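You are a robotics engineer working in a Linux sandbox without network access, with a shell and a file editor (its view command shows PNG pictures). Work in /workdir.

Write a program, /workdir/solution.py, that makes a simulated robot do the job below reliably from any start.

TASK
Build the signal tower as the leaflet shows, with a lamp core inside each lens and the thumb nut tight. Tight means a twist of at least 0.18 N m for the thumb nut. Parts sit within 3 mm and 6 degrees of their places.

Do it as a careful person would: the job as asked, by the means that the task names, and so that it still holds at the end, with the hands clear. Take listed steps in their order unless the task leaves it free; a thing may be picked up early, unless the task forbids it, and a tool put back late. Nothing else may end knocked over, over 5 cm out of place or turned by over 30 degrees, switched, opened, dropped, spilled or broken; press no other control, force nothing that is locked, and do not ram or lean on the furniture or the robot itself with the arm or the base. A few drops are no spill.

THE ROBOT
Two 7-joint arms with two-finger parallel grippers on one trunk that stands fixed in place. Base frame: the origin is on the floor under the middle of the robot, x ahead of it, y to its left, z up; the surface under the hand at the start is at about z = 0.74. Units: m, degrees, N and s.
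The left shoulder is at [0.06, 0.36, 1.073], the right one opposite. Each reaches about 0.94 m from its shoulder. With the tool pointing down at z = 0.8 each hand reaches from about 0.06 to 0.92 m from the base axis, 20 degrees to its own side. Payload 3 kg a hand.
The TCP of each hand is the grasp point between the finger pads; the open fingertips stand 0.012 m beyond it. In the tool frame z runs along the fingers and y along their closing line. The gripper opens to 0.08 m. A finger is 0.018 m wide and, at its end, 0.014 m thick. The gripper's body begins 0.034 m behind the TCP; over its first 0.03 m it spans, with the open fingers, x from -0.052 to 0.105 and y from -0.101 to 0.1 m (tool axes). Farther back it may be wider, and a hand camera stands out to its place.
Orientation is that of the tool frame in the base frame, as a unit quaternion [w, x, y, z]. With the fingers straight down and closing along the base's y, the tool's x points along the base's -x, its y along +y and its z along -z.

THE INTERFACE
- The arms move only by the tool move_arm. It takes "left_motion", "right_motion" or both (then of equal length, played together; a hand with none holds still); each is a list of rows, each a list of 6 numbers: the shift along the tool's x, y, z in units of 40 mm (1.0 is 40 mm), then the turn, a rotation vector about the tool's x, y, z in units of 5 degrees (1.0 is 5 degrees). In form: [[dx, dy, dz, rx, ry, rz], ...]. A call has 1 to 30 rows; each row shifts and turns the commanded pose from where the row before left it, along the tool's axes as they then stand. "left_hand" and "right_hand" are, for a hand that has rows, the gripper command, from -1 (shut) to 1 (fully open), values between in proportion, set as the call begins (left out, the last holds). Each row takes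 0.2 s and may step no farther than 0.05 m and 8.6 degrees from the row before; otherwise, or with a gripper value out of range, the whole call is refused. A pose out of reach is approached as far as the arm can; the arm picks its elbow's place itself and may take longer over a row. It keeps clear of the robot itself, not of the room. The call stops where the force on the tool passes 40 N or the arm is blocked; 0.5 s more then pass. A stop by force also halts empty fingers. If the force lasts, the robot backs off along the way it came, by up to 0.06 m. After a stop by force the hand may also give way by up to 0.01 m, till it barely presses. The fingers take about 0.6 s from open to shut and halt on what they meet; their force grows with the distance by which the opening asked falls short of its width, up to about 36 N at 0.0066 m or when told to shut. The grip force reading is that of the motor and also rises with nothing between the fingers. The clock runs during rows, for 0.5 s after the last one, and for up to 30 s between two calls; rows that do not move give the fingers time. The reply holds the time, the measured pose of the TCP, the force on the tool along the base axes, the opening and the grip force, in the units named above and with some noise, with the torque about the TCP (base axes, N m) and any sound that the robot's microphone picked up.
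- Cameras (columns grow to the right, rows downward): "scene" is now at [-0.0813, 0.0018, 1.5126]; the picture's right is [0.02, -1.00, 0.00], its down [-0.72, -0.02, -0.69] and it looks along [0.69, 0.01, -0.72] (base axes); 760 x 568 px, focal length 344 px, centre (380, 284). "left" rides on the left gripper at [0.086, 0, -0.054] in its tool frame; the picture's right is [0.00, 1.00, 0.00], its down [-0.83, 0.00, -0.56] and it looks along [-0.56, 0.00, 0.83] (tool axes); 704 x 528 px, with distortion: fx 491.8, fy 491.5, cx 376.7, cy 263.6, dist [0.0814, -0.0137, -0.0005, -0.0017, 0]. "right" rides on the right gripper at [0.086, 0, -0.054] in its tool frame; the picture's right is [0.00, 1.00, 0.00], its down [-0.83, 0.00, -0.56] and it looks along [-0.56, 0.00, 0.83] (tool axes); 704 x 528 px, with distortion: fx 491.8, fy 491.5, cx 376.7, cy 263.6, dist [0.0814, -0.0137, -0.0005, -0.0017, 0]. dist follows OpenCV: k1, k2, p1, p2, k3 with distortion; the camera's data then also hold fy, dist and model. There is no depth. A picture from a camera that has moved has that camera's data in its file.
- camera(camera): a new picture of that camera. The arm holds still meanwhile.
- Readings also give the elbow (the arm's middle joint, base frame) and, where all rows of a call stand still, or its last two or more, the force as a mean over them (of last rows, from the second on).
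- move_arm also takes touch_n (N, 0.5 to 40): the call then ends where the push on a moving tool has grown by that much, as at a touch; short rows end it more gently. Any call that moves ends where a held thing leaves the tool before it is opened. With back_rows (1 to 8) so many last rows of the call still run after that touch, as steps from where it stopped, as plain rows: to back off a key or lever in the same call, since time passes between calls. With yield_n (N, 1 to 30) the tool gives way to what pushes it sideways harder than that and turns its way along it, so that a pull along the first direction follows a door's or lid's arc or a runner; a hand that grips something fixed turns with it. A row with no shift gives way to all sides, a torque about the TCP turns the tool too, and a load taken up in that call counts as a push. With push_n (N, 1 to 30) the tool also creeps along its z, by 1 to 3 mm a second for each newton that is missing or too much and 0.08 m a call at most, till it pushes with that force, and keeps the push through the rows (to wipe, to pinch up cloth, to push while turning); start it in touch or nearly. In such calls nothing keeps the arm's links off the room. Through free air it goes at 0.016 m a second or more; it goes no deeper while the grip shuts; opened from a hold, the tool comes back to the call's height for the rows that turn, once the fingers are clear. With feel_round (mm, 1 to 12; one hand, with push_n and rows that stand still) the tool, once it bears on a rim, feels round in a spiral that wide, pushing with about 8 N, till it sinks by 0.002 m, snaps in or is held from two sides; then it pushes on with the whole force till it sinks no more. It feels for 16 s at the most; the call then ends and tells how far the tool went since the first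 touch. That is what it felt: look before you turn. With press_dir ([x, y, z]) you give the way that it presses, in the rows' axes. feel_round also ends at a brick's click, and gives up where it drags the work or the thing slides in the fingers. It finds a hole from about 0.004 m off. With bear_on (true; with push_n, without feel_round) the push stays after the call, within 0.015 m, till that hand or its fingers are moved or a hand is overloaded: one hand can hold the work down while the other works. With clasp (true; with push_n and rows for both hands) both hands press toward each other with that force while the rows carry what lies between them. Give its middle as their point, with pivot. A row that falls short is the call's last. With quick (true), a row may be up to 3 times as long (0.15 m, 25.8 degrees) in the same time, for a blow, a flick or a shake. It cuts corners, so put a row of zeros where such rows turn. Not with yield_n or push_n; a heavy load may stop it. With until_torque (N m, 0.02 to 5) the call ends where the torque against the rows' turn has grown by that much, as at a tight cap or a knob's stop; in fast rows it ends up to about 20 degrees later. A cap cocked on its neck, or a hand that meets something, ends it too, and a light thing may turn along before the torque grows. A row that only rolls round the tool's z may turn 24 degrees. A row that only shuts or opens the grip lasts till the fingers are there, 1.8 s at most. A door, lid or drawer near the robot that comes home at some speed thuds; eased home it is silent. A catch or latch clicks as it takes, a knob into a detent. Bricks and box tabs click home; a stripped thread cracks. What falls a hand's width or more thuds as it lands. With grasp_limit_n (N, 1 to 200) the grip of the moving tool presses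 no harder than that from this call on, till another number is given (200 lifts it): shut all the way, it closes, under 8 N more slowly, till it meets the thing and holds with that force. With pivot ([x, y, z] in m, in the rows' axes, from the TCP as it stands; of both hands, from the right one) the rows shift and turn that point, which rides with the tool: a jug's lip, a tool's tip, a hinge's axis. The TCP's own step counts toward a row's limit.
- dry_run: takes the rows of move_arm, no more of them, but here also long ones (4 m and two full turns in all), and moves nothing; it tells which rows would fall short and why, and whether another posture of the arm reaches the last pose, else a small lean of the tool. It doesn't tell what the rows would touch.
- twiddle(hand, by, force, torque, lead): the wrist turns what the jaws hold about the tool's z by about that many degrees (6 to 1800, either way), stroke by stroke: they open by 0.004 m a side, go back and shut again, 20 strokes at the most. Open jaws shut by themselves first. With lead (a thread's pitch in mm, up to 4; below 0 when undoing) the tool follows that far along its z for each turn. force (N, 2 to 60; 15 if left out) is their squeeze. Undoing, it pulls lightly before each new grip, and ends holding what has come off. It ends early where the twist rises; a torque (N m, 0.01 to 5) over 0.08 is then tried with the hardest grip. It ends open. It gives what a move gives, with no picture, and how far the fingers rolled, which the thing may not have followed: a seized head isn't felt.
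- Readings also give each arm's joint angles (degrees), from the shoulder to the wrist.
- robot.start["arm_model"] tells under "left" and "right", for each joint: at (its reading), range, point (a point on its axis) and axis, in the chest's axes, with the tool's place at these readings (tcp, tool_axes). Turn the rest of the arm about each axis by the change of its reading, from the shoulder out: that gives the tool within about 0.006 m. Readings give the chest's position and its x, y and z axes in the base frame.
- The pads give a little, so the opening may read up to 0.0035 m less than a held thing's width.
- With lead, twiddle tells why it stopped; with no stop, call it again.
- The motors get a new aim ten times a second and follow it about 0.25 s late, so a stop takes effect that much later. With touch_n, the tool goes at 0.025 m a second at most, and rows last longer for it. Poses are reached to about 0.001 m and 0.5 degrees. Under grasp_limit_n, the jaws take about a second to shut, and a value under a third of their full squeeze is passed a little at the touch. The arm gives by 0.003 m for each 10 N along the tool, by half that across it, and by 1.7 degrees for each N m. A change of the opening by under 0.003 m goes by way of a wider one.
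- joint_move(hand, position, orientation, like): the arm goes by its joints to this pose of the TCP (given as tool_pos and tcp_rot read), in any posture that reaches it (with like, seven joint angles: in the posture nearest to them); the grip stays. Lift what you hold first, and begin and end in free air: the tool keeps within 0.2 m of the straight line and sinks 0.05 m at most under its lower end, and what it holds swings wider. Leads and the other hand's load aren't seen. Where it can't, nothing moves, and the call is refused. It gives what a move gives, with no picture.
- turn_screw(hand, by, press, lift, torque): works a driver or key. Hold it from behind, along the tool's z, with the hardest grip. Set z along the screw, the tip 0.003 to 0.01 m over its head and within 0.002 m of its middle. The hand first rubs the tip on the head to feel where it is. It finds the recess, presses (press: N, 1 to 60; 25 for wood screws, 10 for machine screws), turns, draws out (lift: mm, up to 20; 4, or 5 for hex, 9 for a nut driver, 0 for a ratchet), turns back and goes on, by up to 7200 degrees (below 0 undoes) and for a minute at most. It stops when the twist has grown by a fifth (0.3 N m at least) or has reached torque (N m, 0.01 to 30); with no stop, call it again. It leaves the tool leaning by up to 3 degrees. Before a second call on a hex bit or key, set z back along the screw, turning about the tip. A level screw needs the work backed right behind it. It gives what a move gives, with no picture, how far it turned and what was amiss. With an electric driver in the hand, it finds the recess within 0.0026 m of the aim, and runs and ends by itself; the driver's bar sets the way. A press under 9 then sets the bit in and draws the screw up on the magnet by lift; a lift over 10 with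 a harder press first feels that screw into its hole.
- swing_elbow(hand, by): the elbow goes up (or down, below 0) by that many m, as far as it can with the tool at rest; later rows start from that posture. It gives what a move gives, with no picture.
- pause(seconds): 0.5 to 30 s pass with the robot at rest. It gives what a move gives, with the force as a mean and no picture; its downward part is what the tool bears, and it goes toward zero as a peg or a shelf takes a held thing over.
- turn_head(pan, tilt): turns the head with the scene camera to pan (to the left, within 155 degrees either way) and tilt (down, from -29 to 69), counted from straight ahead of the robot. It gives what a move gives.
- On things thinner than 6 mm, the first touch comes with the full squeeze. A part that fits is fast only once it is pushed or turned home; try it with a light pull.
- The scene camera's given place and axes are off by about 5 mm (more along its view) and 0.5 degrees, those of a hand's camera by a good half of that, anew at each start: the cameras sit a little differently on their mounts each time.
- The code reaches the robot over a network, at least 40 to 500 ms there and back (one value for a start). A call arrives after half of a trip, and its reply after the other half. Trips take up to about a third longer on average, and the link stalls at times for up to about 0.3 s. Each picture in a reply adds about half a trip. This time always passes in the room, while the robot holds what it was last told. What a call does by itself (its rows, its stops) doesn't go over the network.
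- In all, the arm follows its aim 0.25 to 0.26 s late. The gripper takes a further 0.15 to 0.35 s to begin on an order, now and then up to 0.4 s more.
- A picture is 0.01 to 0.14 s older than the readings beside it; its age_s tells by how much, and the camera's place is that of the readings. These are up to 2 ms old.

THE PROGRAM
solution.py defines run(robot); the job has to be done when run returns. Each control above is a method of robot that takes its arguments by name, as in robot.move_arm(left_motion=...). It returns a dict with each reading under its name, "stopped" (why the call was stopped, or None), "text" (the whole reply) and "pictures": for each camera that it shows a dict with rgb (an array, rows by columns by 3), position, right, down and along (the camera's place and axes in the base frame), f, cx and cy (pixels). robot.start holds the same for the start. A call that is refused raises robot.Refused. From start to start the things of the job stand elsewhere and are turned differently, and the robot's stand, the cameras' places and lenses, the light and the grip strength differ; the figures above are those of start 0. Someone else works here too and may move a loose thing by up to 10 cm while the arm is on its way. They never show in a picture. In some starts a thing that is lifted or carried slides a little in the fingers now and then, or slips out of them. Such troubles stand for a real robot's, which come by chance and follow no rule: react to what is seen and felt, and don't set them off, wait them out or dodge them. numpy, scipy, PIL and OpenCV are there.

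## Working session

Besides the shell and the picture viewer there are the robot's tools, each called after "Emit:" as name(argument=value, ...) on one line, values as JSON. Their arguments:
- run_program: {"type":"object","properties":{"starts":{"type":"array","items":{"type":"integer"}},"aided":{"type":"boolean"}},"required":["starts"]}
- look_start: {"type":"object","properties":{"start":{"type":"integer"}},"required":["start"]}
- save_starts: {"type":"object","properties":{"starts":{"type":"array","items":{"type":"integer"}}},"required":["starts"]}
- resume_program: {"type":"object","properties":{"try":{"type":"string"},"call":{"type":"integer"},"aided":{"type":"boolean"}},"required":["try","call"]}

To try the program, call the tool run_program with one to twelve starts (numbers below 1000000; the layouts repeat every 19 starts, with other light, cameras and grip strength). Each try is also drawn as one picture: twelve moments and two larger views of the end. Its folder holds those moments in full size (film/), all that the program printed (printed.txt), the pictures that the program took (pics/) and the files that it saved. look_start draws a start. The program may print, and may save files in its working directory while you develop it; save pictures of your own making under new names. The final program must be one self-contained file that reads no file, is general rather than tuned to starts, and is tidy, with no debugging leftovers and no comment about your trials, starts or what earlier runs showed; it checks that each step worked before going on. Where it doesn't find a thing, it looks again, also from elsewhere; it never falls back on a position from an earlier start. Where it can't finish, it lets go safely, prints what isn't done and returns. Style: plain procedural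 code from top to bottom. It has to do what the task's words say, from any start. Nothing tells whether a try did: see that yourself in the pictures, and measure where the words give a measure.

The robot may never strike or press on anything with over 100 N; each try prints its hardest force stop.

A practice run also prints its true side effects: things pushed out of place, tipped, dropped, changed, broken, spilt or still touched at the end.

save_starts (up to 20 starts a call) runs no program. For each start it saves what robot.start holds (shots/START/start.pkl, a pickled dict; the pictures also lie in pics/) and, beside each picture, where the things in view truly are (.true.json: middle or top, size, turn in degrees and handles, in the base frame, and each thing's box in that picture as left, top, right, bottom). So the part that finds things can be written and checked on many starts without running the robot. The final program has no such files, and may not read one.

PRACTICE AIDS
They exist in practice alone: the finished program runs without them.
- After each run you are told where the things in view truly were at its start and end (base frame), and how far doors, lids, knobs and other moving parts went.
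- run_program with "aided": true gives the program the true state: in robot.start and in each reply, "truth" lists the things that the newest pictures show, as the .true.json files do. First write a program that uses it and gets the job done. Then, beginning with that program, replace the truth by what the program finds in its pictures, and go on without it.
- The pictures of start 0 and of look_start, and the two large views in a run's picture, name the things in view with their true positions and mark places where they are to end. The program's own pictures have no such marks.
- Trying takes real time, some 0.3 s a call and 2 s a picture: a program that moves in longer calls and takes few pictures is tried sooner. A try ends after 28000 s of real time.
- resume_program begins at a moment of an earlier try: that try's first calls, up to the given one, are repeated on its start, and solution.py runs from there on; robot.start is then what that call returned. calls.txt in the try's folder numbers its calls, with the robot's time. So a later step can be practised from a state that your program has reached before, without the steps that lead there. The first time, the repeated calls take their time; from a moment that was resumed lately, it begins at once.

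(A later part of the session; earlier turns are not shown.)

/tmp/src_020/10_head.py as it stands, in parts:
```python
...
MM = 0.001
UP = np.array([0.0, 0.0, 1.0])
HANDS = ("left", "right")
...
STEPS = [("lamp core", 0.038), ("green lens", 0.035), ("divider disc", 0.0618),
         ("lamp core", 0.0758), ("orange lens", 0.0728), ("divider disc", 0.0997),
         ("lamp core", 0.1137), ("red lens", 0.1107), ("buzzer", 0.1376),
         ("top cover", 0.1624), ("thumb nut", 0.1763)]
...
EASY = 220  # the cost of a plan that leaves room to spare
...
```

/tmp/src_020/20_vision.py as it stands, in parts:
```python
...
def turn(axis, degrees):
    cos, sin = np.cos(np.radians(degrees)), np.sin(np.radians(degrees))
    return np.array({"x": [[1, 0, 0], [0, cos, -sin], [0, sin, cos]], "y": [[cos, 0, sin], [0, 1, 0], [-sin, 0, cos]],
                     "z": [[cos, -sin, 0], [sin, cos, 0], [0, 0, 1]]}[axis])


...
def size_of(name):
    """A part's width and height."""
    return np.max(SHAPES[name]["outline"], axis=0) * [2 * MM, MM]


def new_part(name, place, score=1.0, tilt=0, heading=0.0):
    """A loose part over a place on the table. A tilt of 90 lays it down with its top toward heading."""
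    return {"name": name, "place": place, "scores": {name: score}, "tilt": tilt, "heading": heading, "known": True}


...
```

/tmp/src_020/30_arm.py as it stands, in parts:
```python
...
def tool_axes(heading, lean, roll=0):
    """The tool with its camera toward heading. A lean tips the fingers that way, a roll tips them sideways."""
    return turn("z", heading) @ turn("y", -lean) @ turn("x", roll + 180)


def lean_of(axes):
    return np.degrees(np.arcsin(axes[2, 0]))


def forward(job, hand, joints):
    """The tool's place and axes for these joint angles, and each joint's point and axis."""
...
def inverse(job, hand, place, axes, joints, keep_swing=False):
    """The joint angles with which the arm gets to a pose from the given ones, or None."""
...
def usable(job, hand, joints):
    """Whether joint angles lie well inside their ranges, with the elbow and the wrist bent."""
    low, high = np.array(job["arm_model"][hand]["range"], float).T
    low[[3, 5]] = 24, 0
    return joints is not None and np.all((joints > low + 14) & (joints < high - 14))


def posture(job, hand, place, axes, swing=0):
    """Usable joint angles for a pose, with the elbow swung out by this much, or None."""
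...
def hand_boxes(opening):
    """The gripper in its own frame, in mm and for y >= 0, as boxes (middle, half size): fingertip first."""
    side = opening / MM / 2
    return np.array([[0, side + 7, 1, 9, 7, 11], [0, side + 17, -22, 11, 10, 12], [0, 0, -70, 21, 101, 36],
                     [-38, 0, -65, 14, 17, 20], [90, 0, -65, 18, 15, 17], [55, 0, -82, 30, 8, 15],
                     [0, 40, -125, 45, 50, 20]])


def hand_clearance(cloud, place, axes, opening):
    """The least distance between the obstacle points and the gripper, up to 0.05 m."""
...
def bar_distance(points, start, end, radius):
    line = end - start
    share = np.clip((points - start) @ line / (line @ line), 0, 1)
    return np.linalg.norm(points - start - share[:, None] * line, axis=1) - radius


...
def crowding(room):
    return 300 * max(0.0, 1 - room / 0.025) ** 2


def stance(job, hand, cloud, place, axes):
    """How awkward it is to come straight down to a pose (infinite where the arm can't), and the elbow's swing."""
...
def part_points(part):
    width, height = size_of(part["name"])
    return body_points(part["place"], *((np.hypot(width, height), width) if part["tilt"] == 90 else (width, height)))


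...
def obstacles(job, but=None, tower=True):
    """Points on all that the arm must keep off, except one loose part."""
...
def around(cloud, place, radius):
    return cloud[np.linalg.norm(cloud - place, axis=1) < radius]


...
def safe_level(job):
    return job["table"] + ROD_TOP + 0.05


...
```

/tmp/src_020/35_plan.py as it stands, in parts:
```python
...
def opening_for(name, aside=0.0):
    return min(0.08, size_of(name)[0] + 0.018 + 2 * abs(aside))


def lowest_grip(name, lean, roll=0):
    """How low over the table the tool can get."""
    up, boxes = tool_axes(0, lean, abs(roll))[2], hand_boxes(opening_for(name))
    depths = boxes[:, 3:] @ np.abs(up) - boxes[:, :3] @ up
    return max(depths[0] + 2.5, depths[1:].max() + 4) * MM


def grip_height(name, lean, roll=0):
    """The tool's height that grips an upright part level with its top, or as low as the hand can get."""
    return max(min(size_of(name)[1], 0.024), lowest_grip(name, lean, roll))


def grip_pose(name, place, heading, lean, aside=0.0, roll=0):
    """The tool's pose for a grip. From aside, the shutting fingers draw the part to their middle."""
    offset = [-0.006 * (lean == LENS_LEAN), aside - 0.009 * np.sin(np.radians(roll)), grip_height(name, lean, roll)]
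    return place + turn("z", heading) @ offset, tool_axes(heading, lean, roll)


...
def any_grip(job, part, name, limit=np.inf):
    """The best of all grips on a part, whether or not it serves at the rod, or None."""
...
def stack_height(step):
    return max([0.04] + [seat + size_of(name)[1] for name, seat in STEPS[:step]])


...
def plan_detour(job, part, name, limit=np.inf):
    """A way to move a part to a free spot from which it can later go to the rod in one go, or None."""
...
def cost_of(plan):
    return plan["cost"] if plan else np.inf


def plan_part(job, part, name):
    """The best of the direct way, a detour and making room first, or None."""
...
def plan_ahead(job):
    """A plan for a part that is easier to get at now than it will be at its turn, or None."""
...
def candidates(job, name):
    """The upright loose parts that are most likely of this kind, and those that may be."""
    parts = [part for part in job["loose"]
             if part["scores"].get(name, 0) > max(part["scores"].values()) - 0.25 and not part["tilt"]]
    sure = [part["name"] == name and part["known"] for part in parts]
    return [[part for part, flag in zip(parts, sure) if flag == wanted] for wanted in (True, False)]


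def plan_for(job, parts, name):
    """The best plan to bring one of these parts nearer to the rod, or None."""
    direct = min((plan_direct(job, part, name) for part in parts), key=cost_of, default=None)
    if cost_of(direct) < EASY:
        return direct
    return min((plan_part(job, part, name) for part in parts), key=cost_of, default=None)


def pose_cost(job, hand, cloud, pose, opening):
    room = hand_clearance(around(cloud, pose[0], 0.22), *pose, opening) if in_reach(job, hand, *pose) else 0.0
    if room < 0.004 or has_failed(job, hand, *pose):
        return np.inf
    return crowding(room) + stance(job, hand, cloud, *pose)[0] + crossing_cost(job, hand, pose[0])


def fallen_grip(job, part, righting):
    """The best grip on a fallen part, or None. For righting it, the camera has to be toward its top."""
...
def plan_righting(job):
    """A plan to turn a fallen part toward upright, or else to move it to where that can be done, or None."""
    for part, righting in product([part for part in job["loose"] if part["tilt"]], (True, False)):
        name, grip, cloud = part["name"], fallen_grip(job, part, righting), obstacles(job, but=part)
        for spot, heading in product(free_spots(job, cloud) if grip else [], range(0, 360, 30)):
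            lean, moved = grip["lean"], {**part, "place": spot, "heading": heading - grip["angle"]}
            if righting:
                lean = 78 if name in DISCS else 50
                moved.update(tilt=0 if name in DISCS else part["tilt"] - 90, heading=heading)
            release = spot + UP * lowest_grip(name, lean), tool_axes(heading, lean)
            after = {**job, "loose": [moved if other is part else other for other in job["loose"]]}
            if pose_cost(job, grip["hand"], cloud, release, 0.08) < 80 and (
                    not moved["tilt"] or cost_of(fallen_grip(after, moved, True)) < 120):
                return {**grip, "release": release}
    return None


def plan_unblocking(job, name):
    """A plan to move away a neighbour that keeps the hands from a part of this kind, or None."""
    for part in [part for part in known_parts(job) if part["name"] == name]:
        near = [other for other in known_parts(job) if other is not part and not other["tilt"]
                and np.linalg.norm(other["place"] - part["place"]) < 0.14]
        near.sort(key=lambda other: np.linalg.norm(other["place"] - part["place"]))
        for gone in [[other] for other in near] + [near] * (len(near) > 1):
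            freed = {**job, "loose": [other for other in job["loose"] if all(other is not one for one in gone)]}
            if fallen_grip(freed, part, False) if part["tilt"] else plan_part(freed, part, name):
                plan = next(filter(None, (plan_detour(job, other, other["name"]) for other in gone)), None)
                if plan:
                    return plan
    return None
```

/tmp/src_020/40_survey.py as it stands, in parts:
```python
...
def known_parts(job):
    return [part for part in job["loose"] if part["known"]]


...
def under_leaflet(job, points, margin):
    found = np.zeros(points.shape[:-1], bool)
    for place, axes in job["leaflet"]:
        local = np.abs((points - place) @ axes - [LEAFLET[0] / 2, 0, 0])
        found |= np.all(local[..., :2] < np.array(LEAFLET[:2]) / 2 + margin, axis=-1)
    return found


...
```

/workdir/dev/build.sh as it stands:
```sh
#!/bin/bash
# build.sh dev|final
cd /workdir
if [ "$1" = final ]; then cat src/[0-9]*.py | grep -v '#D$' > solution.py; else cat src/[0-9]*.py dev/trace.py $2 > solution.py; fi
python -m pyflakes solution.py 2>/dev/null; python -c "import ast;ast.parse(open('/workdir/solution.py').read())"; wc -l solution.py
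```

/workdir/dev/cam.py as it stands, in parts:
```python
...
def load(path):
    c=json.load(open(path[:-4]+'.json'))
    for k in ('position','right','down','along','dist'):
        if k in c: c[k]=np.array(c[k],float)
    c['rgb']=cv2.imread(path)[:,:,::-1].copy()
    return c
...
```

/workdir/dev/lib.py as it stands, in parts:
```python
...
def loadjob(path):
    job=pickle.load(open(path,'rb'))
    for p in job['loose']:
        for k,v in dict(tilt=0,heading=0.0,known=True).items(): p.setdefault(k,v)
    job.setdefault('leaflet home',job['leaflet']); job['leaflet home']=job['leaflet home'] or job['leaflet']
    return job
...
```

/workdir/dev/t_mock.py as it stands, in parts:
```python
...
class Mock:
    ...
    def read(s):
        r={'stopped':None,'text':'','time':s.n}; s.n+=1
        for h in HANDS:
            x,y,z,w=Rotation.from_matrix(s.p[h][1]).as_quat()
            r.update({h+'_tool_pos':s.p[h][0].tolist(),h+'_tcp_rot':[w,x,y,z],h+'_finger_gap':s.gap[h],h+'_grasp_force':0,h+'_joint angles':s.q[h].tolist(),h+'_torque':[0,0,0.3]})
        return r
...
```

```bash
cd /workdir; cat dev/t_plan.py; cat dev/lib.py; ls /tmp/job_*.pkl
```

```text
exec(open('/workdir/dev/lib.py').read())
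def simulate(job,verbose=True):
    out=[]; worst=0; t=time.time()
    for step,(name,seat) in enumerate(STEPS):
        job['leaflet']=job['leaflet home']; job['step']=step; job['stack']=stack_height(step)
        for _ in range(12):
            plan=plan_ahead(job) or plan_for(job,candidates(job,name)[0],name)
            if plan is None: out.append('%d:NONE %s'%(step,name)); worst=np.inf; job['loose']=[p for p in job['loose'] if p is not candidates(job,name)[0][0]]; break
            if 'slide' in plan:
                (pl,ax),=job['leaflet']; job['leaflet']=[(pl+plan['slide']*ax[:,1],ax)]; out.append('%d:SLIDE %.2f c=%d'%(step,plan['slide'],plan['cost'])); continue
            p=plan['part']; job['loose']=[o for o in job['loose'] if o is not p]; job['out']={plan['hand']}; worst=max(worst,plan['cost'])
            if 'spot' in plan or plan['cost']>150:
                out.append('%d:%s%s@%s c=%d %s h%d l%d a%d r%d'%(step,'MOVE ' if 'spot' in plan else '',p['name'],((p['place']-job['tower'])[:2]*1000).round().astype(int).tolist(),plan['cost'],plan['hand'][0],plan['heading'],plan['lean'],plan['aside']*1000,plan['roll']))
            if 'spot' not in plan: break
            job['loose'].append(new_part(p['name'],plan['spot']))
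    return worst,out,time.time()-t
if __name__=='__main__':
    for s in sys.argv[1:]:
        job=loadjob(f'/tmp/job_{s}.pkl')
        job['leaflet home']=job['leaflet']
        w,out,t=simulate(job); print(s,'worst %.0f  %.0fs'%(w,t),' | '.join(out),flush=True)
import os; os.environ['OPENBLAS_NUM_THREADS']='1'; os.environ['OMP_NUM_THREADS']='1'
import glob, json, pickle, time, sys, os
_src=''.join(open(f).read() for f in sorted(glob.glob('/workdir/src/[0-9]*.py')))
exec(compile(_src,'/workdir/dev/_all.py','exec')); open('/workdir/dev/_all.py','w').write(_src)
def trace(job,w,d): pass
cv2.setNumThreads(1); np.set_printoptions(precision=4,suppress=True,linewidth=170)
def loadpic(path):
    c=json.load(open(path[:-4]+'.json')); c['rgb']=cv2.imread(path)[:,:,::-1].copy(); return c
def loadview(path,mount=np.zeros(6)): return make_view(loadpic(path),np.array(mount,float))
def draw(view,items,crop=None,scale=1,size=None):
    """items: (name,pose)"""
    im=np.clip(view['rgb'],0,255); im=(255*(im/255)**0.75).astype(np.uint8)
    x0=y0=0
    if crop is not None:
        uv=project(view,items[0][1][0]+items[0][1][1][:,2]*0.012); r=int(crop*492/np.linalg.norm(items[0][1][0]-view['at']))
        x0,y0=int(uv[0])-r,int(uv[1])-r
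        im=cv2.warpAffine(im,np.float32([[1,0,-x0],[0,1,-y0]]),(2*r,2*r)); scale=size/(2*r)
    im=cv2.resize(im,None,fx=scale,fy=scale,interpolation=cv2.INTER_CUBIC) if size is None else cv2.resize(im,(size,size),interpolation=cv2.INTER_CUBIC)
    for name,pose in items:
        for pr in match_shape(view,SHAPES[name],pose,2.5):
            uv=project(view,pose[0]+pr['points']@pose[1].T); e=misfit(view,pose,pr)
            for p,d,w in zip(uv,e,pr['weight']):
                q=((p-[x0,y0]+0.5)*scale-0.5)
                cv2.circle(im,(int(q[0]*16),int(q[1]*16)),14,(255,255,0) if abs(d)<1.2 and w>0.3 else (255,0,255),-1,cv2.LINE_AA,4)
    return im[::-1,::-1,::-1].copy()
def sheet(ims,cols,path='/tmp/a.png'):
    ims=list(ims)
    while len(ims)%cols: ims.append(ims[0]*0)
    cv2.imwrite(path,np.vstack([np.hstack(ims[i:i+cols]) for i in range(0,len(ims),cols)]))
def caption(im,t):
    for i,l in enumerate(str(t).split('\n')): cv2.putText(im,l,(3,12+13*i),0,0.4,(0,255,255),1)
    return im
def plan_map(job,scale=900):
    c=obstacles(job); c=c[np.argsort(c[:,2])]; im=np.full((int(0.8*scale),int(1.4*scale),3),255,np.uint8)
    px=lambda p:(int((job['tower'][1]+0.7-p[1])*scale),int((job['tower'][0]+0.45-p[0])*scale))
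    for p in job['spots']: cv2.circle(im,px(p),2,(200,200,200),-1)
    lut=cv2.applyColorMap(np.arange(256,dtype=np.uint8)[None],cv2.COLORMAP_TURBO)[0]
    for p in c: cv2.circle(im,px(p),max(1,scale//250),lut[int(np.clip((p[2]-0.74)/0.3,0,1)*255)].tolist(),-1)
    return im
def pics_at(r,tag):
    """pictures belonging to trace lines with this tag: (step name, time, file)"""
    calls=[l.split() for l in open(f'runs/{r}/calls.txt') if l.split() and l.split()[0].isdigit()]
    cams=[float(w[1]) for w in calls if w[3]=='camera']
    files=sorted(f for f in glob.glob(f'runs/{r}/pics/*.png') if '/000_' not in f)
    assert len(files)==len(cams),(len(files),len(cams))
    out=[]; step=None
    for l in open(f'runs/{r}/printed.txt'):
        if l.startswith('====='): step=l.strip().split(' ',3)[3]
        if tag in l and 'WIDE' not in l:
            t=float(l.split()[0]); out.append((step,t,files[int(np.searchsorted(cams,t-0.01))]))
    return out
def loadjob(path):
    job=pickle.load(open(path,'rb'))
    for p in job['loose']:
        for k,v in dict(tilt=0,heading=0.0,known=True).items(): p.setdefault(k,v)
    job.setdefault('leaflet home',job['leaflet']); job['leaflet home']=job['leaflet home'] or job['leaflet']
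    return job
def blame(t):
    if not isinstance(t,Trouble): raise t
def files_between(r,t0,t1):
    calls=[l.split() for l in open(f'runs/{r}/calls.txt') if l.split() and l.split()[0].isdigit()]
    cams=[float(w[1]) for w in calls if w[3]=='camera']
    files=sorted(f for f in glob.glob(f'runs/{r}/pics/*.png') if '/000_' not in f)
    return [f for f,t in zip(files,cams) if t0<=t<=t1]
/tmp/job_0.pkl
/tmp/job_1.pkl
/tmp/job_10.pkl
/tmp/job_11.pkl
/tmp/job_12.pkl
/tmp/job_13.pkl
/tmp/job_14.pkl
/tmp/job_15.pkl
/tmp/job_18.pkl
/tmp/job_2.pkl
/tmp/job_3.pkl
/tmp/job_4.pkl
/tmp/job_5.pkl
/tmp/job_6.pkl
/tmp/job_7.pkl
/tmp/job_8.pkl
/tmp/job_9.pkl
```

```bash
cd /workdir; python3 - <<'E'
import json,glob,numpy as np
xy={0:(.65,.075),1:(.75,.125),2:(.65,-.025),3:(.70,.075),4:(.70,.125),5:(.65,.025),6:(.65,.125),7:(.65,.075),8:(.65,.175),9:(.70,.125),10:(.65,-.025),11:(.70,.175),12:(.65,-.125),13:(.65,.125),14:(.70,.125),15:(.65,.075),16:(.65,.075),17:(.65,.125),18:(.645,.125)}
allp=[];mind=[]
for s in range(19):
    fs=glob.glob(f'shots/{s}/**/*scene*.true.json',recursive=True)
    d=json.load(open(fs[0]))
    if isinstance(d,dict): d=d.get('things')
    b=np.array(xy[s]); d=[t for t in d if 'centre' in t]
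    parts=[t for t in d if any(k in t['name'] for k in ('core','lens','divider','buzzer','cover','nut'))]
    P=np.array([t['centre'][:2] for t in parts])-b; r=np.array([t['size'][0]/2 for t in parts])
    D=np.linalg.norm(P[:,None]-P[None],axis=-1)-r[:,None]-r[None]+np.eye(len(P))
    mind.append((round(D.min(),3),round((np.linalg.norm(P,axis=1)-r-0.045).min(),3)))
    allp+=[(t['name'],*p) for t,p in zip(parts,P)]
print(mind)
A=np.array([p[1:] for p in allp]); print(np.percentile(A,[0,2,10,50,90,98,100],axis=0).round(3))
print(sorted([(round(x,3),round(y,3),n) for n,x,y in allp])[-14:])
E
```

```text
[(np.float64(0.034), np.float64(0.027)), (np.float64(0.028), np.float64(0.027)), (np.float64(0.035), np.float64(0.028)), (np.float64(0.03), np.float64(0.044)), (np.float64(0.029), np.float64(0.018)), (np.float64(0.045), np.float64(0.019)), (np.float64(0.035), np.float64(0.031)), (np.float64(0.054), np.float64(0.029)), (np.float64(0.036), np.float64(0.018)), (np.float64(0.044), np.float64(0.002)), (np.float64(0.046), np.float64(0.024)), (np.float64(0.04), np.float64(0.036)), (np.float64(0.034), np.float64(0.023)), (np.float64(0.037), np.float64(0.011)), (np.float64(0.028), np.float64(0.02)), (np.float64(0.031), np.float64(0.032)), (np.float64(0.045), np.float64(0.022)), (np.float64(0.038), np.float64(0.008)), (np.float64(0.028), np.float64(0.035))]
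[[-0.157 -0.358]
 [-0.151 -0.313]
 [-0.134 -0.242]
 [-0.033  0.027]
 [ 0.085  0.261]
 [ 0.114  0.324]
 [ 0.224  0.364]]
[(np.float64(0.092), np.float64(0.054), 'lamp core'), (np.float64(0.092), np.float64(0.276), 'top cover'), (np.float64(0.094), np.float64(-0.156), 'lamp core'), (np.float64(0.094), np.float64(0.062), 'divider disc'), (np.float64(0.095), np.float64(0.315), 'lamp core'), (np.float64(0.099), np.float64(-0.071), 'thumb nut'), (np.float64(0.099), np.float64(-0.065), 'red lens'), (np.float64(0.099), np.float64(0.34), 'lamp core'), (np.float64(0.111), np.float64(-0.242), 'thumb nut'), (np.float64(0.115), np.float64(0.319), 'orange lens'), (np.float64(0.156), np.float64(0.204), 'divider disc'), (np.float64(0.169), np.float64(0.277), 'lamp core'), (np.float64(0.196), np.float64(0.259), 'lamp core'), (np.float64(0.224), np.float64(0.26), 'top cover')]
```

```bash
cd /workdir; cat > dev/t_random.py <<'E'
exec(open('/workdir/dev/lib.py').read())
def simulate(job):
    out=[]; worst=0; t=time.time()
    for step,(name,seat) in enumerate(STEPS):
        job['leaflet']=job['leaflet home']; job['step']=step; job['stack']=stack_height(step)
        for _ in range(12):
            plan=plan_ahead(job) or plan_for(job,candidates(job,name)[0],name) or plan_unblocking(job,name)
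            if plan is None:
                p=candidates(job,name)[0][0]
                out.append('%d:NONE %s@%s'%(step,name,((p['place']-job['tower'])[:2]*1000).round().astype(int).tolist())); worst=np.inf; job['loose']=[o for o in job['loose'] if o is not p]; break
            if 'slide' in plan:
                (pl,ax),=job['leaflet']; job['leaflet']=[(pl+plan['slide']*ax[:,1],ax)]; out.append('%d:SLIDE %.2f c=%d'%(step,plan['slide'],plan['cost'])); continue
            p=plan['part']; job['loose']=[o for o in job['loose'] if o is not p]; job['out']={plan['hand']}; worst=max(worst,plan['cost'])
            if plan['cost']>220:
                out.append('%d:%s%s@%s c=%d %s l%d'%(step,'MOVE ' if 'spot' in plan else '',p['name'],((p['place']-job['tower'])[:2]*1000).round().astype(int).tolist(),plan['cost'],plan['hand'][0],plan['lean']))
            elif 'spot' in plan: out.append('m')
            if 'spot' not in plan: break
            job['loose'].append(new_part(p['name'],plan['spot']))
        else: out.append('%d:LOOP'%step); worst=np.inf
    return worst,out,time.time()-t
def random_job(seed):
    rng=np.random.default_rng(seed)
    f=rng.choice(sorted(glob.glob('/workdir/runs/02[03]_*/job00.pkl')))
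    job=loadjob(f); job['leaflet']=job['leaflet home']; job['failed']=[]
    parts=[]
    for name,_ in STEPS:
        r=size_of(name)[0]/2
        while True:
            far=rng.random()<0.08
            p=job['tower']+[rng.uniform(0.1,0.22) if far else rng.uniform(-0.155,0.105),rng.uniform(-0.33,0.35),0]
            if np.linalg.norm(p-job['tower'])<0.045+r+0.015 or under_leaflet(job,p,r+0.02): continue
            if np.linalg.norm((job['surroundings']-p)[:,:2],axis=1).min()<r+0.02: continue
            if all(np.linalg.norm(p-o['place'])>r+size_of(o['name'])[0]/2+0.028 for o in parts): break
        parts.append(new_part(name,p))
    job['loose']=parts
    return job,f.split('/')[-2]
if __name__=='__main__':
    for seed in range(int(sys.argv[1]),int(sys.argv[2])):
        job,f=random_job(seed)
        w,out,t=simulate(job); print(seed,f,job['tower'][:2].round(2),'worst %.0f  %.0fs'%(w,t),' | '.join(out),flush=True)
E
(nohup python3 dev/t_random.py 0 30 > /tmp/rand_a.txt 2>&1 &); (nohup python3 dev/t_random.py 30 60 > /tmp/rand_b.txt 2>&1 &); sleep 420; cat /tmp/rand_a.txt /tmp/rand_b.txt | cut -c1-260
```

```text
0 023_start56 [0.65 0.12] worst 184  15s 
1 020_start49 [0.7  0.17] worst 189  12s 
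2 023_start56 [0.65 0.12] worst 146  17s 
3 023_start55 [0.65 0.13] worst 130  17s 
4 023_start53 [0.65 0.08] worst 219  11s 
5 023_start52 [0.7  0.12] worst 359  21s 0:MOVE top cover@[92, -58] c=358 r l-20
6 020_start48 [ 0.65 -0.02] worst 218  14s 
7 023_start58 [0.75 0.12] worst 239  61s m | 10:MOVE thumb nut@[57, -72] c=238 r l-30
8 023_start53 [0.65 0.08] worst 123  13s 
9 020_start48 [ 0.65 -0.02] worst 133  32s m
10 023_start54 [0.65 0.08] worst 162  34s m
11 020_start41 [0.7  0.08] worst 159  14s 
12 023_start50 [ 0.65 -0.13] worst 138  46s 
13 023_start57 [0.65 0.08] worst 74  34s 
14 020_start41 [0.7  0.08] worst 78  16s 
15 023_start58 [0.75 0.12] worst 179  23s m
16 023_start14 [0.7  0.12] worst 154  13s 
17 023_start53 [0.65 0.08] worst 178  13s 
30 020_start40 [ 0.65 -0.03] worst 98  14s m
31 023_start42 [0.7  0.13] worst inf  87s 4:orange lens@[214, -273] c=239 r l62 | 9:NONE top cover@[90, -47] | m
32 023_start57 [0.65 0.08] worst 391  20s 0:MOVE top cover@[87, 6] c=391 l l-10
33 023_start57 [0.65 0.08] worst 124  15s 
34 020_start39 [0.75 0.13] worst inf  30s 9:NONE top cover@[103, -21]
35 020_start40 [ 0.65 -0.03] worst 161  33s m
36 020_start47 [0.7  0.13] worst 232  101s 0:MOVE thumb nut@[79, 25] c=232 l l0 | m | 7:SLIDE -0.10 c=279
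37 020_start41 [0.7  0.08] worst 148  30s m | m
38 020_start43 [0.65 0.03] worst 106  15s 
39 023_start59 [ 0.65 -0.02] worst 146  17s 
40 023_start42 [0.7  0.13] worst 456  22s 0:MOVE green lens@[85, -7] c=456 l l-10
41 023_start51 [0.65 0.13] worst 145  14s 
42 020_start40 [ 0.65 -0.03] worst 70  15s 
```

```bash
cd /workdir; pgrep -af t_random; sort -n /tmp/rand_a.txt /tmp/rand_b.txt | awk '$6=="inf" || $6+0>220 || $7=="inf" || $7+0>220' | cut -c1-260; cat /tmp/rand_a.txt /tmp/rand_b.txt | wc -l; tail -3 solution.py | cut -c1-100
```

```text
5 023_start52 [0.7  0.12] worst 359  21s 0:MOVE top cover@[92, -58] c=358 r l-20
7 023_start58 [0.75 0.12] worst 239  61s m | 10:MOVE thumb nut@[57, -72] c=238 r l-30
31 023_start42 [0.7  0.13] worst inf  87s 4:orange lens@[214, -273] c=239 r l62 | 9:NONE top cover@[90, -47] | m
32 023_start57 [0.65 0.08] worst 391  20s 0:MOVE top cover@[87, 6] c=391 l l-10
34 020_start39 [0.75 0.13] worst inf  30s 9:NONE top cover@[103, -21]
36 020_start47 [0.7  0.13] worst 232  101s 0:MOVE thumb nut@[79, 25] c=232 l l0 | m | 7:SLIDE -0.10 c=279
40 023_start42 [0.7  0.13] worst 456  22s 0:MOVE green lens@[85, -7] c=456 l l-10
45 023_start58 [0.75 0.12] worst inf  34s 5:NONE divider disc@[96, -11] | m
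47 020_start40 [ 0.65 -0.03] worst 267  27s 0:MOVE red lens@[91, 0] c=267 r l-10
45
        _roll(job, hand, 3); yaw_now(job, hand, "redo")
    set_grip(job, hand, 0.045)
```

```bash
cd /workdir; dev/build.sh final; cat > dev/t_why.py <<'E'
__name__='x'
exec(open('/workdir/dev/t_random.py').read())
for seed,want in (31,'top cover'),(34,'top cover'),(45,'divider disc'):
    job,f=random_job(seed)
    part=min([p for p in job['loose'] if p['name']==want],key=lambda p:np.linalg.norm(p['place']-job['tower']-[0.1,0,0]))
    print(seed,'leaflet front',(job['leaflet'][0][0]-job['tower']).round(3),'part',(part['place']-job['tower']).round(3))
    job['loose']=[part]; cloud=obstacles(job,but=part); near=around(cloud,part['place']+0.05*UP,0.19)
    for lean in 0,10,-10,20,-20,30,-30,45:
        row=[]
        for heading in range(0,360,10):
            for aside in 0,0.0105,-0.0105:
                pose=grip_pose(want,part['place'],heading,lean,aside)
                room=hand_clearance(near,*pose,opening_for(want,aside))
                if room>0.0:
                    row.append((round(room*1000),heading,aside,[round(float(stance(job,h,cloud,*pose)[0])) if stance(job,h,cloud,*pose)[0]<np.inf else 'X' for h in HANDS]))
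        print('  lean',lean,'h %.0f'%(grip_height(want,lean)*1000),sorted(row,key=lambda r:-r[0])[:5])
E
timeout 500 python3 dev/t_why.py
```

```text
1733 solution.py
31 leaflet front [0.138 0.012 0.   ] part [ 0.09  -0.047  0.   ]
  lean 0 h 14 [(18, 180, 0.0105, ['X', 'X']), (17, 170, 0.0105, ['X', 'X']), (17, 180, 0, ['X', 'X']), (17, 180, -0.0105, ['X', 'X']), (17, 190, -0.0105, ['X', 'X'])]
  lean 10 h 16 [(8, 170, 0.0105, ['X', 'X']), (8, 180, 0, ['X', 'X']), (8, 180, 0.0105, ['X', 'X']), (8, 180, -0.0105, ['X', 'X']), (8, 190, -0.0105, ['X', 'X'])]
  lean -10 h 16 [(17, 180, 0.0105, ['X', 'X']), (10, 180, 0, ['X', 'X']), (8, 190, 0, ['X', 'X']), (8, 190, 0.0105, ['X', 'X']), (8, 190, -0.0105, ['X', 'X'])]
  lean 20 h 17 [(7, 330, -0.0105, ['X', 'X']), (5, 330, 0, ['X', 'X']), (4, 320, -0.0105, ['X', 'X']), (4, 340, -0.0105, ['X', 'X']), (1, 330, 0.0105, ['X', 'X'])]
  lean -20 h 17 [(0, 170, 0.0105, ['X', 'X'])]
  lean 30 h 17 []
  lean -30 h 17 []
  lean 45 h 17 []
34 leaflet front [0.15 0.02 0.  ] part [ 0.103 -0.021  0.   ]
  lean 0 h 14 [(14, 180, 0.0105, ['X', 'X']), (14, 190, 0, ['X', 'X']), (14, 200, -0.0105, ['X', 'X']), (12, 190, 0.0105, ['X', 'X']), (10, 190, -0.0105, ['X', 'X'])]
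  lean 10 h 16 [(7, 180, 0.0105, ['X', 'X']), (7, 190, -0.0105, ['X', 'X']), (6, 180, 0, ['X', 'X']), (5, 170, 0, ['X', 'X']), (5, 170, 0.0105, ['X', 'X'])]
  lean -10 h 16 [(17, 200, 0, ['X', 'X']), (14, 200, 0.0105, ['X', 'X']), (11, 190, 0.0105, ['X', 'X']), (9, 200, -0.0105, ['X', 'X']), (6, 210, -0.0105, ['X', 'X'])]
  lean 20 h 17 [(6, 330, -0.0105, ['X', 'X']), (3, 330, 0, ['X', 'X']), (3, 340, -0.0105, ['X', 'X'])]
  lean -20 h 17 [(3, 190, 0.0105, ['X', 'X']), (2, 150, -0.0105, ['X', 'X'])]
  lean 30 h 17 []
  lean -30 h 17 []
  lean 45 h 17 []
45 leaflet front [0.15  0.016 0.   ] part [ 0.096 -0.011  0.   ]
  lean 0 h 14 [(19, 190, 0.0105, ['X', 'X']), (17, 200, 0, ['X', 'X']), (15, 200, -0.0105, ['X', 'X']), (13, 160, -0.0105, ['X', 'X']), (13, 200, 0.0105, ['X', 'X'])]
  lean 10 h 16 [(10, 190, 0, ['X', 'X']), (10, 190, 0.0105, ['X', 'X']), (9, 200, -0.0105, ['X', 'X']), (6, 200, 0, ['X', 'X']), (5, 320, -0.0105, ['X', 'X'])]
  lean -10 h 16 [(14, 200, 0.0105, ['X', 'X']), (9, 200, 0, ['X', 'X']), (7, 150, 0, ['X', 'X']), (6, 190, 0.0105, ['X', 'X']), (6, 200, -0.0105, ['X', 'X'])]
  lean 20 h 17 [(5, 180, 0, ['X', 'X']), (5, 180, 0.0105, ['X', 'X']), (5, 180, -0.0105, ['X', 'X']), (2, 0, 0, ['X', 'X']), (2, 0, 0.0105, ['X', 'X'])]
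  lean -20 h 17 []
  lean 30 h 17 []
  lean -30 h 17 []
  lean 45 h 17 []
```

```bash
cd /workdir; cat > dev/t_why.py <<'E'
__name__='x'
exec(open('/workdir/dev/t_random.py').read())
for seed,want,heading in (31,'top cover',180),(34,'top cover',190),(45,'divider disc',190):
    job,f=random_job(seed)
    part=min([p for p in job['loose'] if p['name']==want],key=lambda p:np.linalg.norm(p['place']-job['tower']-[0.1,0,0]))
    job['loose']=[part]; cloud=obstacles(job,but=part)
    place,axes=grip_pose(want,part['place'],heading,0)
    print(seed,place)
    for hand in HANDS:
        for swing in 0,30,-30,60,-60:
            high=posture(job,hand,np.append(place[:2],safe_level(job)),axes,swing)
            low=None if high is None else inverse(job,hand,place,axes,high)
            msg=''
            if low is not None:
                p,ax,points,lines=forward(job,hand,low)
                wrist, inward = points[4], lines[5] * (-1 if hand == "left" else 1)
                forearm = wrist + 0.22 * lines[4] * np.sign((points[3] - wrist) @ lines[4])
                bars = [(p - 0.15 * ax[:, 2], p - 0.25 * ax[:, 2], 0.048),(wrist - 0.022 * inward, p - 0.207 * ax[:, 2], 0.05),(wrist - 0.015 * inward, wrist + 0.085 * inward, 0.052),(wrist + 0.08 * inward, forearm + 0.02 * inward, 0.047), (forearm, points[3], 0.06)]
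                d=[bar_distance(cloud,*b) for b in bars]
                k=int(np.argmin([x.min() for x in d]))
                msg='%s usable=%s rooms=%s at %s wrist %s'%(low.round(),usable(job,hand,low),[int(x.min()*1000) for x in d],(cloud[d[k].argmin()]-job['tower']).round(3),(wrist-job['tower']).round(3))
            print('  ',hand,swing,high is not None,msg)
E
timeout 500 python3 dev/t_why.py;  sort -n /tmp/rand_a.txt /tmp/rand_b.txt | grep NONE | cut -c1-200;  cat /tmp/rand_a.txt /tmp/rand_b.txt | wc -l
```

```text
31 [0.7879 0.0782 0.7542]
   left 0 True [21. 70.  0. 53.  0. 57. 21.] usable=True rooms=[50, -15, -19, 46, 167] at [0.003 0.    0.19 ] wrist [ 0.008 -0.015  0.221]
   left 30 True [  8.  74.  26.  52. -29.  60.  31.] usable=True rooms=[50, -7, -18, 30, 165] at [0.003 0.    0.19 ] wrist [ 0.014 -0.001  0.221]
   left -30 True [ 34.  74. -26.  52.  29.  60.  11.] usable=True rooms=[50, -17, -17, 61, 169] at [ 0.    -0.003  0.19 ] wrist [ 0.003 -0.03   0.221]
   left 60 True [ -3.  82.  53.  50. -58.  68.  39.] usable=True rooms=[48, 0, -20, 18, 164] at [0.003 0.    0.19 ] wrist [0.019 0.009 0.221]
   left -60 True [ 45.  82. -53.  50.  58.  68.   4.] usable=True rooms=[48, -15, -13, 72, 171] at [ 0.    -0.003  0.19 ] wrist [ 0.    -0.041  0.221]
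   right 0 False 
   right 30 False 
   right -30 False 
   right 60 False 
   right -60 False 
34 [0.8508 0.104  0.7555]
   left 0 False 
   left 30 False 
   left -30 False 
   left 60 False 
   left -60 False 
   right 0 False 
   right 30 False 
   right -30 False 
   right 60 False 
   right -60 False 
45 [0.8441 0.1132 0.7554]
   left 0 False 
   left 30 False 
   left -30 False 
   left 60 False 
   left -60 False 
   right 0 False 
   right 30 False 
   right -30 False 
   right 60 False 
   right -60 False 
31 023_start42 [0.7  0.13] worst inf  87s 4:orange lens@[214, -273] c=239 r l62 | 9:NONE top cover@[90, -47] | m
34 020_start39 [0.75 0.13] worst inf  30s 9:NONE top cover@[103, -21]
45 023_start58 [0.75 0.12] worst inf  34s 5:NONE divider disc@[96, -11] | m
49 020_start39 [0.75 0.13] worst inf  88s m | 9:NONE top cover@[85, -48] | m
47
```

```bash
cd /workdir; grep -l "^Not done" runs/01[6-9]_*/printed.txt; for f in $(grep -l "^Not done" runs/016_*/printed.txt runs/017_*/printed.txt runs/019_*/printed.txt); do echo "== $f"; grep -E "^Step|^Not done|EXAMINED" $f | cut -c1-220 | tail -8; done
```

```text
runs/016_start23/printed.txt
runs/017_start0/printed.txt
runs/017_start13/printed.txt
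runs/019_start1/printed.txt
runs/019_start2/printed.txt
== runs/016_start23/printed.txt
Step 10, top cover: the top cover slipped out of the fingers
Step 11, thumb nut: the thumb nut slipped out of the fingers
Step 11, thumb nut: the thumb nut is no longer where it was
Step 11, thumb nut: no thumb nut was found where a hand can take it
Step 11, thumb nut: the thumb nut is no longer where it was
Step 11, thumb nut: the thumb nut is no longer where it was
Step 11, thumb nut: the thumb nut is no longer where it was
Not done: the thumb nut could not be put in place
== runs/017_start0/printed.txt
 130.3 EXAMINED name=lamp core place=[0.627, -0.048, 0.739] scores={'lamp core': 0.8743441358024691} tilt=90 heading=30.163 known=True
Not done: the thumb nut is no longer where it was
 192.0 EXAMINED name=thumb nut place=[0.711, -0.064, 0.739] scores={'thumb nut': 0.871875} tilt=0 heading=0.0 known=True
 213.2 EXAMINED name=lamp core place=[0.627, -0.048, 0.739] scores={'lamp core': 0.8072916666666667} tilt=90 heading=30.714 known=True
 279.6 EXAMINED name=lamp core place=[0.619, -0.047, 0.739] scores={'lamp core': 0.9465277777777779} tilt=0 heading=0.0 known=True
== runs/017_start13/printed.txt
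 240.4 EXAMINED name=thumb nut place=[0.674, -0.066, 0.739] scores={'thumb nut': 0.913966049382716} tilt=180 heading=0.0 known=True
 258.3 EXAMINED name=buzzer place=[0.513, -0.129, 0.739] scores={'buzzer': 0.7021604938271605} tilt=90 heading=178.193 known=True
 319.2 EXAMINED name=thumb nut place=[0.673, -0.068, 0.739] scores={'thumb nut': 0.8599537037037037} tilt=180 heading=0.0 known=True
 337.6 EXAMINED name=buzzer place=[0.512, -0.128, 0.739] scores={'buzzer': 0.8121141975308642} tilt=90 heading=-178.961 known=True
 408.2 EXAMINED name=thumb nut place=[0.705, -0.161, 0.739] scores={'thumb nut': 0.914236111111111} tilt=0 heading=0.0 known=True
 425.9 EXAMINED name=buzzer place=[0.512, -0.129, 0.739] scores={'buzzer': 0.7461419753086419} tilt=90 heading=-178.416 known=True
 495.8 EXAMINED name=buzzer place=[0.511, -0.128, 0.739] scores={'buzzer': 0.7222222222222222} tilt=90 heading=4.705 known=True
 559.3 EXAMINED name=buzzer place=[0.684, -0.014, 0.739] scores={'buzzer': 0.8010416666666667} tilt=0 heading=0.0 known=True
== runs/019_start1/printed.txt
 621.8 EXAMINED name=divider disc place=[0.829, 0.09, 0.741] scores={'divider disc': 0.9954861111111111} tilt=0 heading=0.0 known=True
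Step 6, divider disc: no divider disc was found where a hand can take it
Step 6, divider disc: no divider disc was found where a hand can take it
Step 6, divider disc: no divider disc was found where a hand can take it
Step 6, divider disc: no divider disc was found where a hand can take it
Step 6, divider disc: no divider disc was found where a hand can take it
Step 6, divider disc: no divider disc was found where a hand can take it
Not done: the divider disc could not be put in place
== runs/019_start2/printed.txt
Step 2, green lens: no green lens was found where a hand can take it
Step 2, green lens: no green lens was found where a hand can take it
Step 2, green lens: no green lens was found where a hand can take it
Step 2, green lens: no green lens was found where a hand can take it
Step 2, green lens: no green lens was found where a hand can take it
Step 2, green lens: no green lens was found where a hand can take it
Step 2, green lens: no green lens was found where a hand can take it
Not done: the green lens could not be put in place
```

```bash
cd /workdir; grep -h -B3 "slipped out" runs/01[169]_*/printed.txt runs/02[03]_*/printed.txt | grep -E "move|Step" | grep -B1 "^Step" | grep -v "^--" | sed -E 's/F=.*q=\[[^]]*\]//' | cut -c1-150
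```

```text
   416.0 move l n=17 p=[695.3, 153.9, 980.9] hd=115 ln=14.5 gap=10.1   STOP stopped in row 17 (left hand): the held thing left the tool; the commanded
Step 10, top cover: the top cover slipped out of the fingers
   480.7 move l n=13 p=[552.4, 59.6, 963.4] hd=100 ln=-0.2 gap=0.0   STOP stopped in row 7 (left hand): the held thing left the tool; the commanded po
Step 11, thumb nut: the thumb nut slipped out of the fingers
   345.6 move l n=14 p=[523.9, 63.4, 951.6] hd=140 ln=14.8 gap=16.1   STOP stopped in row 7 (left hand): the held thing left the tool; the commanded p
Step 6, divider disc: the divider disc slipped out of the fingers
   150.9 move l n=16 p=[765.7, 356.7, 963.6] hd=130 ln=-0.1 gap=0.3   STOP stopped in row 7 (left hand): the held thing left the tool; the commanded p
Step 1, lamp core: the lamp core slipped out of the fingers
   475.6 move r n=21 p=[505.1, -246.1, 969.5] hd=-100 ln=15.1 gap=29.3   STOP stopped in row 8 (right hand): the held thing left the tool; the command
Step 9, buzzer: the right arm did not get to where it should
   478.7 move r n=11 p=[517.6, -73.8, 979.7] hd=-130 ln=15.1 gap=0.5    
Step 9, buzzer: the buzzer slipped out of the fingers
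   187.0 move l n=14 p=[529.9, 101.0, 977.2] hd=140 ln=14.6 gap=10.0   STOP stopped in row 8 (left hand): the held thing left the tool; the commanded 
Step 3, divider disc: the divider disc slipped out of the fingers
   525.8 move l n=17 p=[645.1, 198.0, 981.6] hd=131 ln=16.0 gap=31.3   STOP stopped in row 14 (left hand): the held thing left the tool; the commanded
Step 10, top cover: the left arm did not get to where it should
   528.6 move l n=9 p=[522.0, -75.1, 978.6] hd=90 ln=15.7 gap=0.1    
Step 10, top cover: the top cover slipped out of the fingers
   255.4 move l n=16 p=[517.9, 9.0, 954.6] hd=160 ln=14.7 gap=0.0   STOP stopped in row 7 (left hand): the held thing left the tool; the commanded pos
Step 3, divider disc: the divider disc slipped out of the fingers
   349.9 move l n=16 p=[557.4, -70.6, 957.2] hd=90 ln=-0.5 gap=13.5   STOP stopped in row 7 (left hand): the held thing left the tool; the commanded p
Step 9, buzzer: the buzzer slipped out of the fingers
   232.9 move r n=17 p=[738.4, -123.3, 978.8] hd=109 ln=61.6 gap=0.0   STOP stopped in row 8 (right hand): the held thing left the tool; the commanded
Step 2, green lens: the green lens slipped out of the fingers
   549.0 move r n=20 p=[637.1, 31.3, 979.3] hd=-82 ln=11.5 gap=0.0   STOP stopped in row 16 (right hand): the held thing left the tool; the commanded 
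Step 9, buzzer: the buzzer slipped out of the fingers
```

```bash
cd /workdir; pkill -f t_random; sort -n /tmp/rand_a.txt /tmp/rand_b.txt | grep -c .; sort -n /tmp/rand_a.txt /tmp/rand_b.txt | grep NONE | cut -c1-200; python3 - <<'E'
import re
p='src/35_plan.py'; s=open(p).read()
old=s[s.index("def plan_unblocking"):]
new='''def can_take(job, part):
    return fallen_grip(job, part, False) if part["tilt"] else any_grip(job, part, part["name"], 2 * EASY)


def plan_unblocking(job, name):
    """A plan to move away a neighbour that keeps the hands from a part of this kind, or None."""
    for part in [part for part in known_parts(job) if part["name"] == name]:
        near = [other for other in known_parts(job) if other is not part and not other["tilt"]
                and np.linalg.norm(other["place"] - part["place"]) < 0.14]
        near.sort(key=lambda other: np.linalg.norm(other["place"] - part["place"]))
        for gone in [[other] for other in near] + [near] * (len(near) > 1):
            freed = {**job, "loose": [other for other in job["loose"] if all(other is not one for one in gone)]}
            if fallen_grip(freed, part, False) if part["tilt"] else plan_part(freed, part, name):
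                plan = next(filter(None, (plan_detour(job, other, other["name"]) for other in gone)), None)
                if plan:
                    return plan
    return None


def best_sweep(job, part, start, end):
    """The best way to move the shut fingertips low over the table from start, beside a part, to end, or None."""
    cloud, body, best = obstacles(job, but=part), part_points(part), None
    near, options = around(cloud, part["place"], 0.3), []
    for heading, lean, roll in product(range(0, 360, 15), (0, 15, -15, 30, -30, 45, 60), (0, 22, -22)):
        axes, level = tool_axes(heading, lean, roll), lowest_level(0.0, lean, roll)
        poses = [(point + UP * level - 0.006 * axes[:, 2] * [1, 1, 0], axes) for point in np.linspace(start, end, 3)]
        if level < 0.021 and hand_clearance(body, *poses[0], 0.0) > 0.004:
            options.append((max(crowding(hand_clearance(near, *pose, 0.0)) for pose in poses), heading, poses))
    for (least, _, poses), hand in product(sorted(options, key=lambda option: option[:2]), HANDS):
        if least < min(cost_of(best), EASY) and pose_cost(job, hand, cloud, poses[0], 0.0) < cost_of(best):
            cost = max(pose_cost(job, hand, cloud, pose, 0.0) for pose in poses)
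            best = {"cost": cost, "hand": hand, "sweep": poses, "part": part} if cost < cost_of(best) else best
    return best


def plan_nudge(job, name):
    """A plan to push a part of this kind from where no hand can grip it to where one can, or None."""
    for part in [part for part in known_parts(job) if part["name"] == name]:
        place, others = part["place"], [other for other in job["loose"] if other is not part]
        radius = np.linalg.norm((part_points(part) - place)[:, :2], axis=1).max()
        cloud = obstacles(job, but=part)
        low = cloud[cloud[:, 2] < job["table"] + 0.025] * [1, 1, 0] + UP * place[2]
        room = min(radius + 0.003, np.linalg.norm(low - place, axis=1).min() - 0.002)
        for distance in 0.04, 0.07, 0.1, 0.13:
            plans = []
            for ahead in [turn("z", way)[:, 0] for way in range(0, 360, 15)]:
                moved = {**part, "place": place + distance * ahead}
                if bar_distance(low, place, moved["place"], room).min() > 0 and can_take(
                        {**job, "loose": others + [moved]}, moved):
                    sweep = best_sweep(job, part, place - (radius + 0.022) * ahead,
                                       moved["place"] - (radius + 0.012) * ahead)
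                    plans += [{**sweep, "spot": moved["place"]}] if sweep else []
            if plans:
                return min(plans, key=cost_of)
    return None
'''
s=s.replace(old,new)
s=s.replace('''def lowest_grip(name, lean, roll=0):
    """How low over the table the tool can get."""
    up, boxes = tool_axes(0, lean, abs(roll))[2], hand_boxes(opening_for(name))''','''def lowest_level(opening, lean, roll=0):
    """How low over the table the tool can get."""
    up, boxes = tool_axes(0, lean, abs(roll))[2], hand_boxes(opening)''')
s=s.replace("lowest_grip(name, lean, roll))","lowest_level(opening_for(name), lean, roll))").replace("lowest_grip(name, lean)","lowest_level(opening_for(name), lean)")
open(p,'w').write(s)
E
grep -n "lowest_grip\|lowest_level" src/*.py dev/*.py | grep -v _all
cat > dev/t_nudge.py <<'E'
exec(open('/workdir/dev/lib.py').read())
def trial(run,step,name,off,tilt=0,heading=0):
    job=loadjob(f'/workdir/runs/{run}/job{step:02d}.pkl'); job['leaflet']=job['leaflet home']; job['failed']=[]
    part=new_part(name,job['tower']+[off[0]*MM,off[1]*MM,0],1.0,tilt,heading)
    job['loose']=[p for p in job['loose'] if p['name']!=name and np.linalg.norm(p['place']-part['place'])>0.07]+[part]
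    t=time.time(); own=plan_righting(job) if tilt else plan_part(job,part,name); t1=time.time()
    plan=None if own else plan_nudge(job,name)
    msg='grip c=%d'%own['cost'] if own else 'NONE'
    if plan:
        ax=plan['sweep'][0][1]
        msg='nudge c=%d %s to %s lean %.0f roll %.0f hd %.0f z %.0f'%(plan['cost'],plan['hand'],((plan['spot']-job['tower'])[:2]*1000).round(),lean_of(ax),np.degrees(np.arcsin(ax[2,1])),np.degrees(np.arctan2(ax[1,0],ax[0,0])),(plan['sweep'][0][0][2]-job['table'])*1000)
    print(run,step,name,off,tilt,msg,'%.0f+%.0fs'%(t1-t,time.time()-t1),flush=True)
if __name__=='__main__':
    for a in eval(sys.argv[1]): trial(*a)
E
(timeout 550 python3 dev/t_nudge.py "[('023_start42',9,'top cover',(90,-47)),('020_start39',9,'top cover',(103,-21)),('020_start39',5,'divider disc',(80,-35)),('020_start39',5,'divider disc',(96,-11))]" &
timeout 550 python3 dev/t_nudge.py "[('020_start40',1,'green lens',(100,0)),('020_start40',7,'red lens',(80,0)),('020_start40',9,'top cover',(120,0)),('020_start40',9,'top cover',(75,0))]"; wait)
```

```text
49
31 023_start42 [0.7  0.13] worst inf  87s 4:orange lens@[214, -273] c=239 r l62 | 9:NONE top cover@[90, -47] | m
34 020_start39 [0.75 0.13] worst inf  30s 9:NONE top cover@[103, -21]
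45 023_start58 [0.75 0.12] worst inf  34s 5:NONE divider disc@[96, -11] | m
49 020_start39 [0.75 0.13] worst inf  88s m | 9:NONE top cover@[85, -48] | m
src/35_plan.py:9:def lowest_level(opening, lean, roll=0):
src/35_plan.py:18:    return max(min(size_of(name)[1], 0.024), lowest_level(opening_for(name), lean, roll))
src/35_plan.py:247:            release = spot + UP * lowest_level(opening_for(name), lean), tool_axes(heading, lean)
src/35_plan.py:279:        axes, level = tool_axes(heading, lean, roll), lowest_level(0.0, lean, roll)
020_start40 1 green lens (100, 0) 0 grip c=489 7+0s
020_start40 7 red lens (80, 0) 0 NONE 5+173s
023_start42 9 top cover (90, -47) 0 NONE 4+191s
020_start39 9 top cover (103, -21) 0 NONE 2+168s
020_start40 9 top cover (120, 0) 0 NONE 4+275s
020_start39 5 divider disc (80, -35) 0 NONE 2+110s
020_start39 5 divider disc (96, -11) 0 NONE 1+39s
```

```bash
cd /workdir; cat > dev/t_why.py <<'E'
exec(open('/workdir/dev/lib.py').read())
print([(l,r,round(lowest_level(0,l,r)*1000)) for l in (0,15,-15,30,-30,45,60) for r in (0,15,22)])
run,step=sys.argv[1],9
job=loadjob(f'/workdir/runs/{run}/job{step:02d}.pkl'); job['leaflet']=job['leaflet home']; job['failed']=[]; job['loose']=[]
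cloud=obstacles(job); print(job['tower'],job['leaflet'][0][0]-job['tower'])
for x in 75,100,125:
  for y in -90,-60,-30,0,30:
    point=job['tower']+[x*MM,y*MM,0]; near=around(cloud,point,0.3); res=[]
    for heading, lean, roll in product(range(0, 360, 15), (0, 15, -15, 30, -30, 45, 60), (0, 22, -22)):
        axes, level = tool_axes(heading, lean, roll), lowest_level(0.0, lean, roll)
        pose=(point + UP * level - 0.006 * axes[:, 2] * [1, 1, 0], axes)
        if level<0.024 and hand_clearance(near,*pose,0.0)>0.004:
            for hand in HANDS:
                c=pose_cost(job,hand,cloud,pose,0.0)
                if c<np.inf: res.append((int(c),hand[0],heading,lean,roll))
    print(x,y,len(res),sorted(res)[:4],flush=True)
E
(timeout 550 python3 dev/t_why.py 023_start42 > /tmp/w1 & timeout 550 python3 dev/t_why.py 020_start39 > /tmp/w2; wait); cat /tmp/w1 /tmp/w2
```

```text
[(0, 0, 14), (0, 15, 18), (0, 22, 19), (15, 0, 16), (15, 15, 20), (15, 22, 21), (-15, 0, 16), (-15, 15, 20), (-15, 22, 21), (30, 0, 17), (30, 15, 20), (30, 22, 21), (-30, 0, 17), (-30, 15, 21), (-30, 22, 24), (45, 0, 17), (45, 15, 20), (45, 22, 23), (60, 0, 27), (60, 15, 29), (60, 22, 31)]
[0.698  0.1251 0.7397] [0.138 0.012 0.   ]
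75 -90 38 [(4, 'l', 75, 45, -22), (9, 'r', 165, 0, -22), (22, 'r', 180, 0, -22), (25, 'l', 150, 0, -22)]
75 -60 9 [(51, 'r', 315, 0, 22), (54, 'r', 165, 0, -22), (56, 'l', 165, 0, -22), (134, 'r', 270, -15, 22)]
75 -30 0 []
75 0 0 []
75 30 1 [(108, 'l', 180, 15, 22)]
100 -90 12 [(27, 'r', 180, -15, -22), (45, 'l', 165, -15, -22), (49, 'r', 165, -15, -22), (72, 'r', 315, 15, 22)]
100 -60 0 []
100 -30 0 []
100 0 0 []
100 30 1 [(234, 'l', 180, 0, 22)]
125 -90 3 [(185, 'r', 165, -15, -22), (203, 'l', 0, 45, 22), (222, 'r', 150, -15, -22)]
125 -60 0 []
125 -30 0 []
125 0 0 []
125 30 0 []
[(0, 0, 14), (0, 15, 18), (0, 22, 19), (15, 0, 16), (15, 15, 20), (15, 22, 21), (-15, 0, 16), (-15, 15, 20), (-15, 22, 21), (30, 0, 17), (30, 15, 20), (30, 22, 21), (-30, 0, 17), (-30, 15, 21), (-30, 22, 24), (45, 0, 17), (45, 15, 20), (45, 22, 23), (60, 0, 27), (60, 15, 29), (60, 22, 31)]
[0.7482 0.1253 0.741 ] [0.15 0.02 0.  ]
75 -90 18 [(46, 'r', 270, -15, 22), (50, 'r', 300, 0, 22), (51, 'r', 285, 0, 22), (59, 'l', 75, 30, -22)]
75 -60 2 [(95, 'r', 90, 45, -22), (234, 'l', 315, 0, 22)]
75 -30 0 []
75 0 0 []
75 30 1 [(152, 'l', 45, -15, -22)]
100 -90 2 [(178, 'r', 0, 30, 22), (189, 'r', 75, 45, -22)]
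100 -60 0 []
100 -30 0 []
100 0 0 []
100 30 0 []
125 -90 0 []
125 -60 0 []
125 -30 0 []
125 0 0 []
125 30 0 []
```

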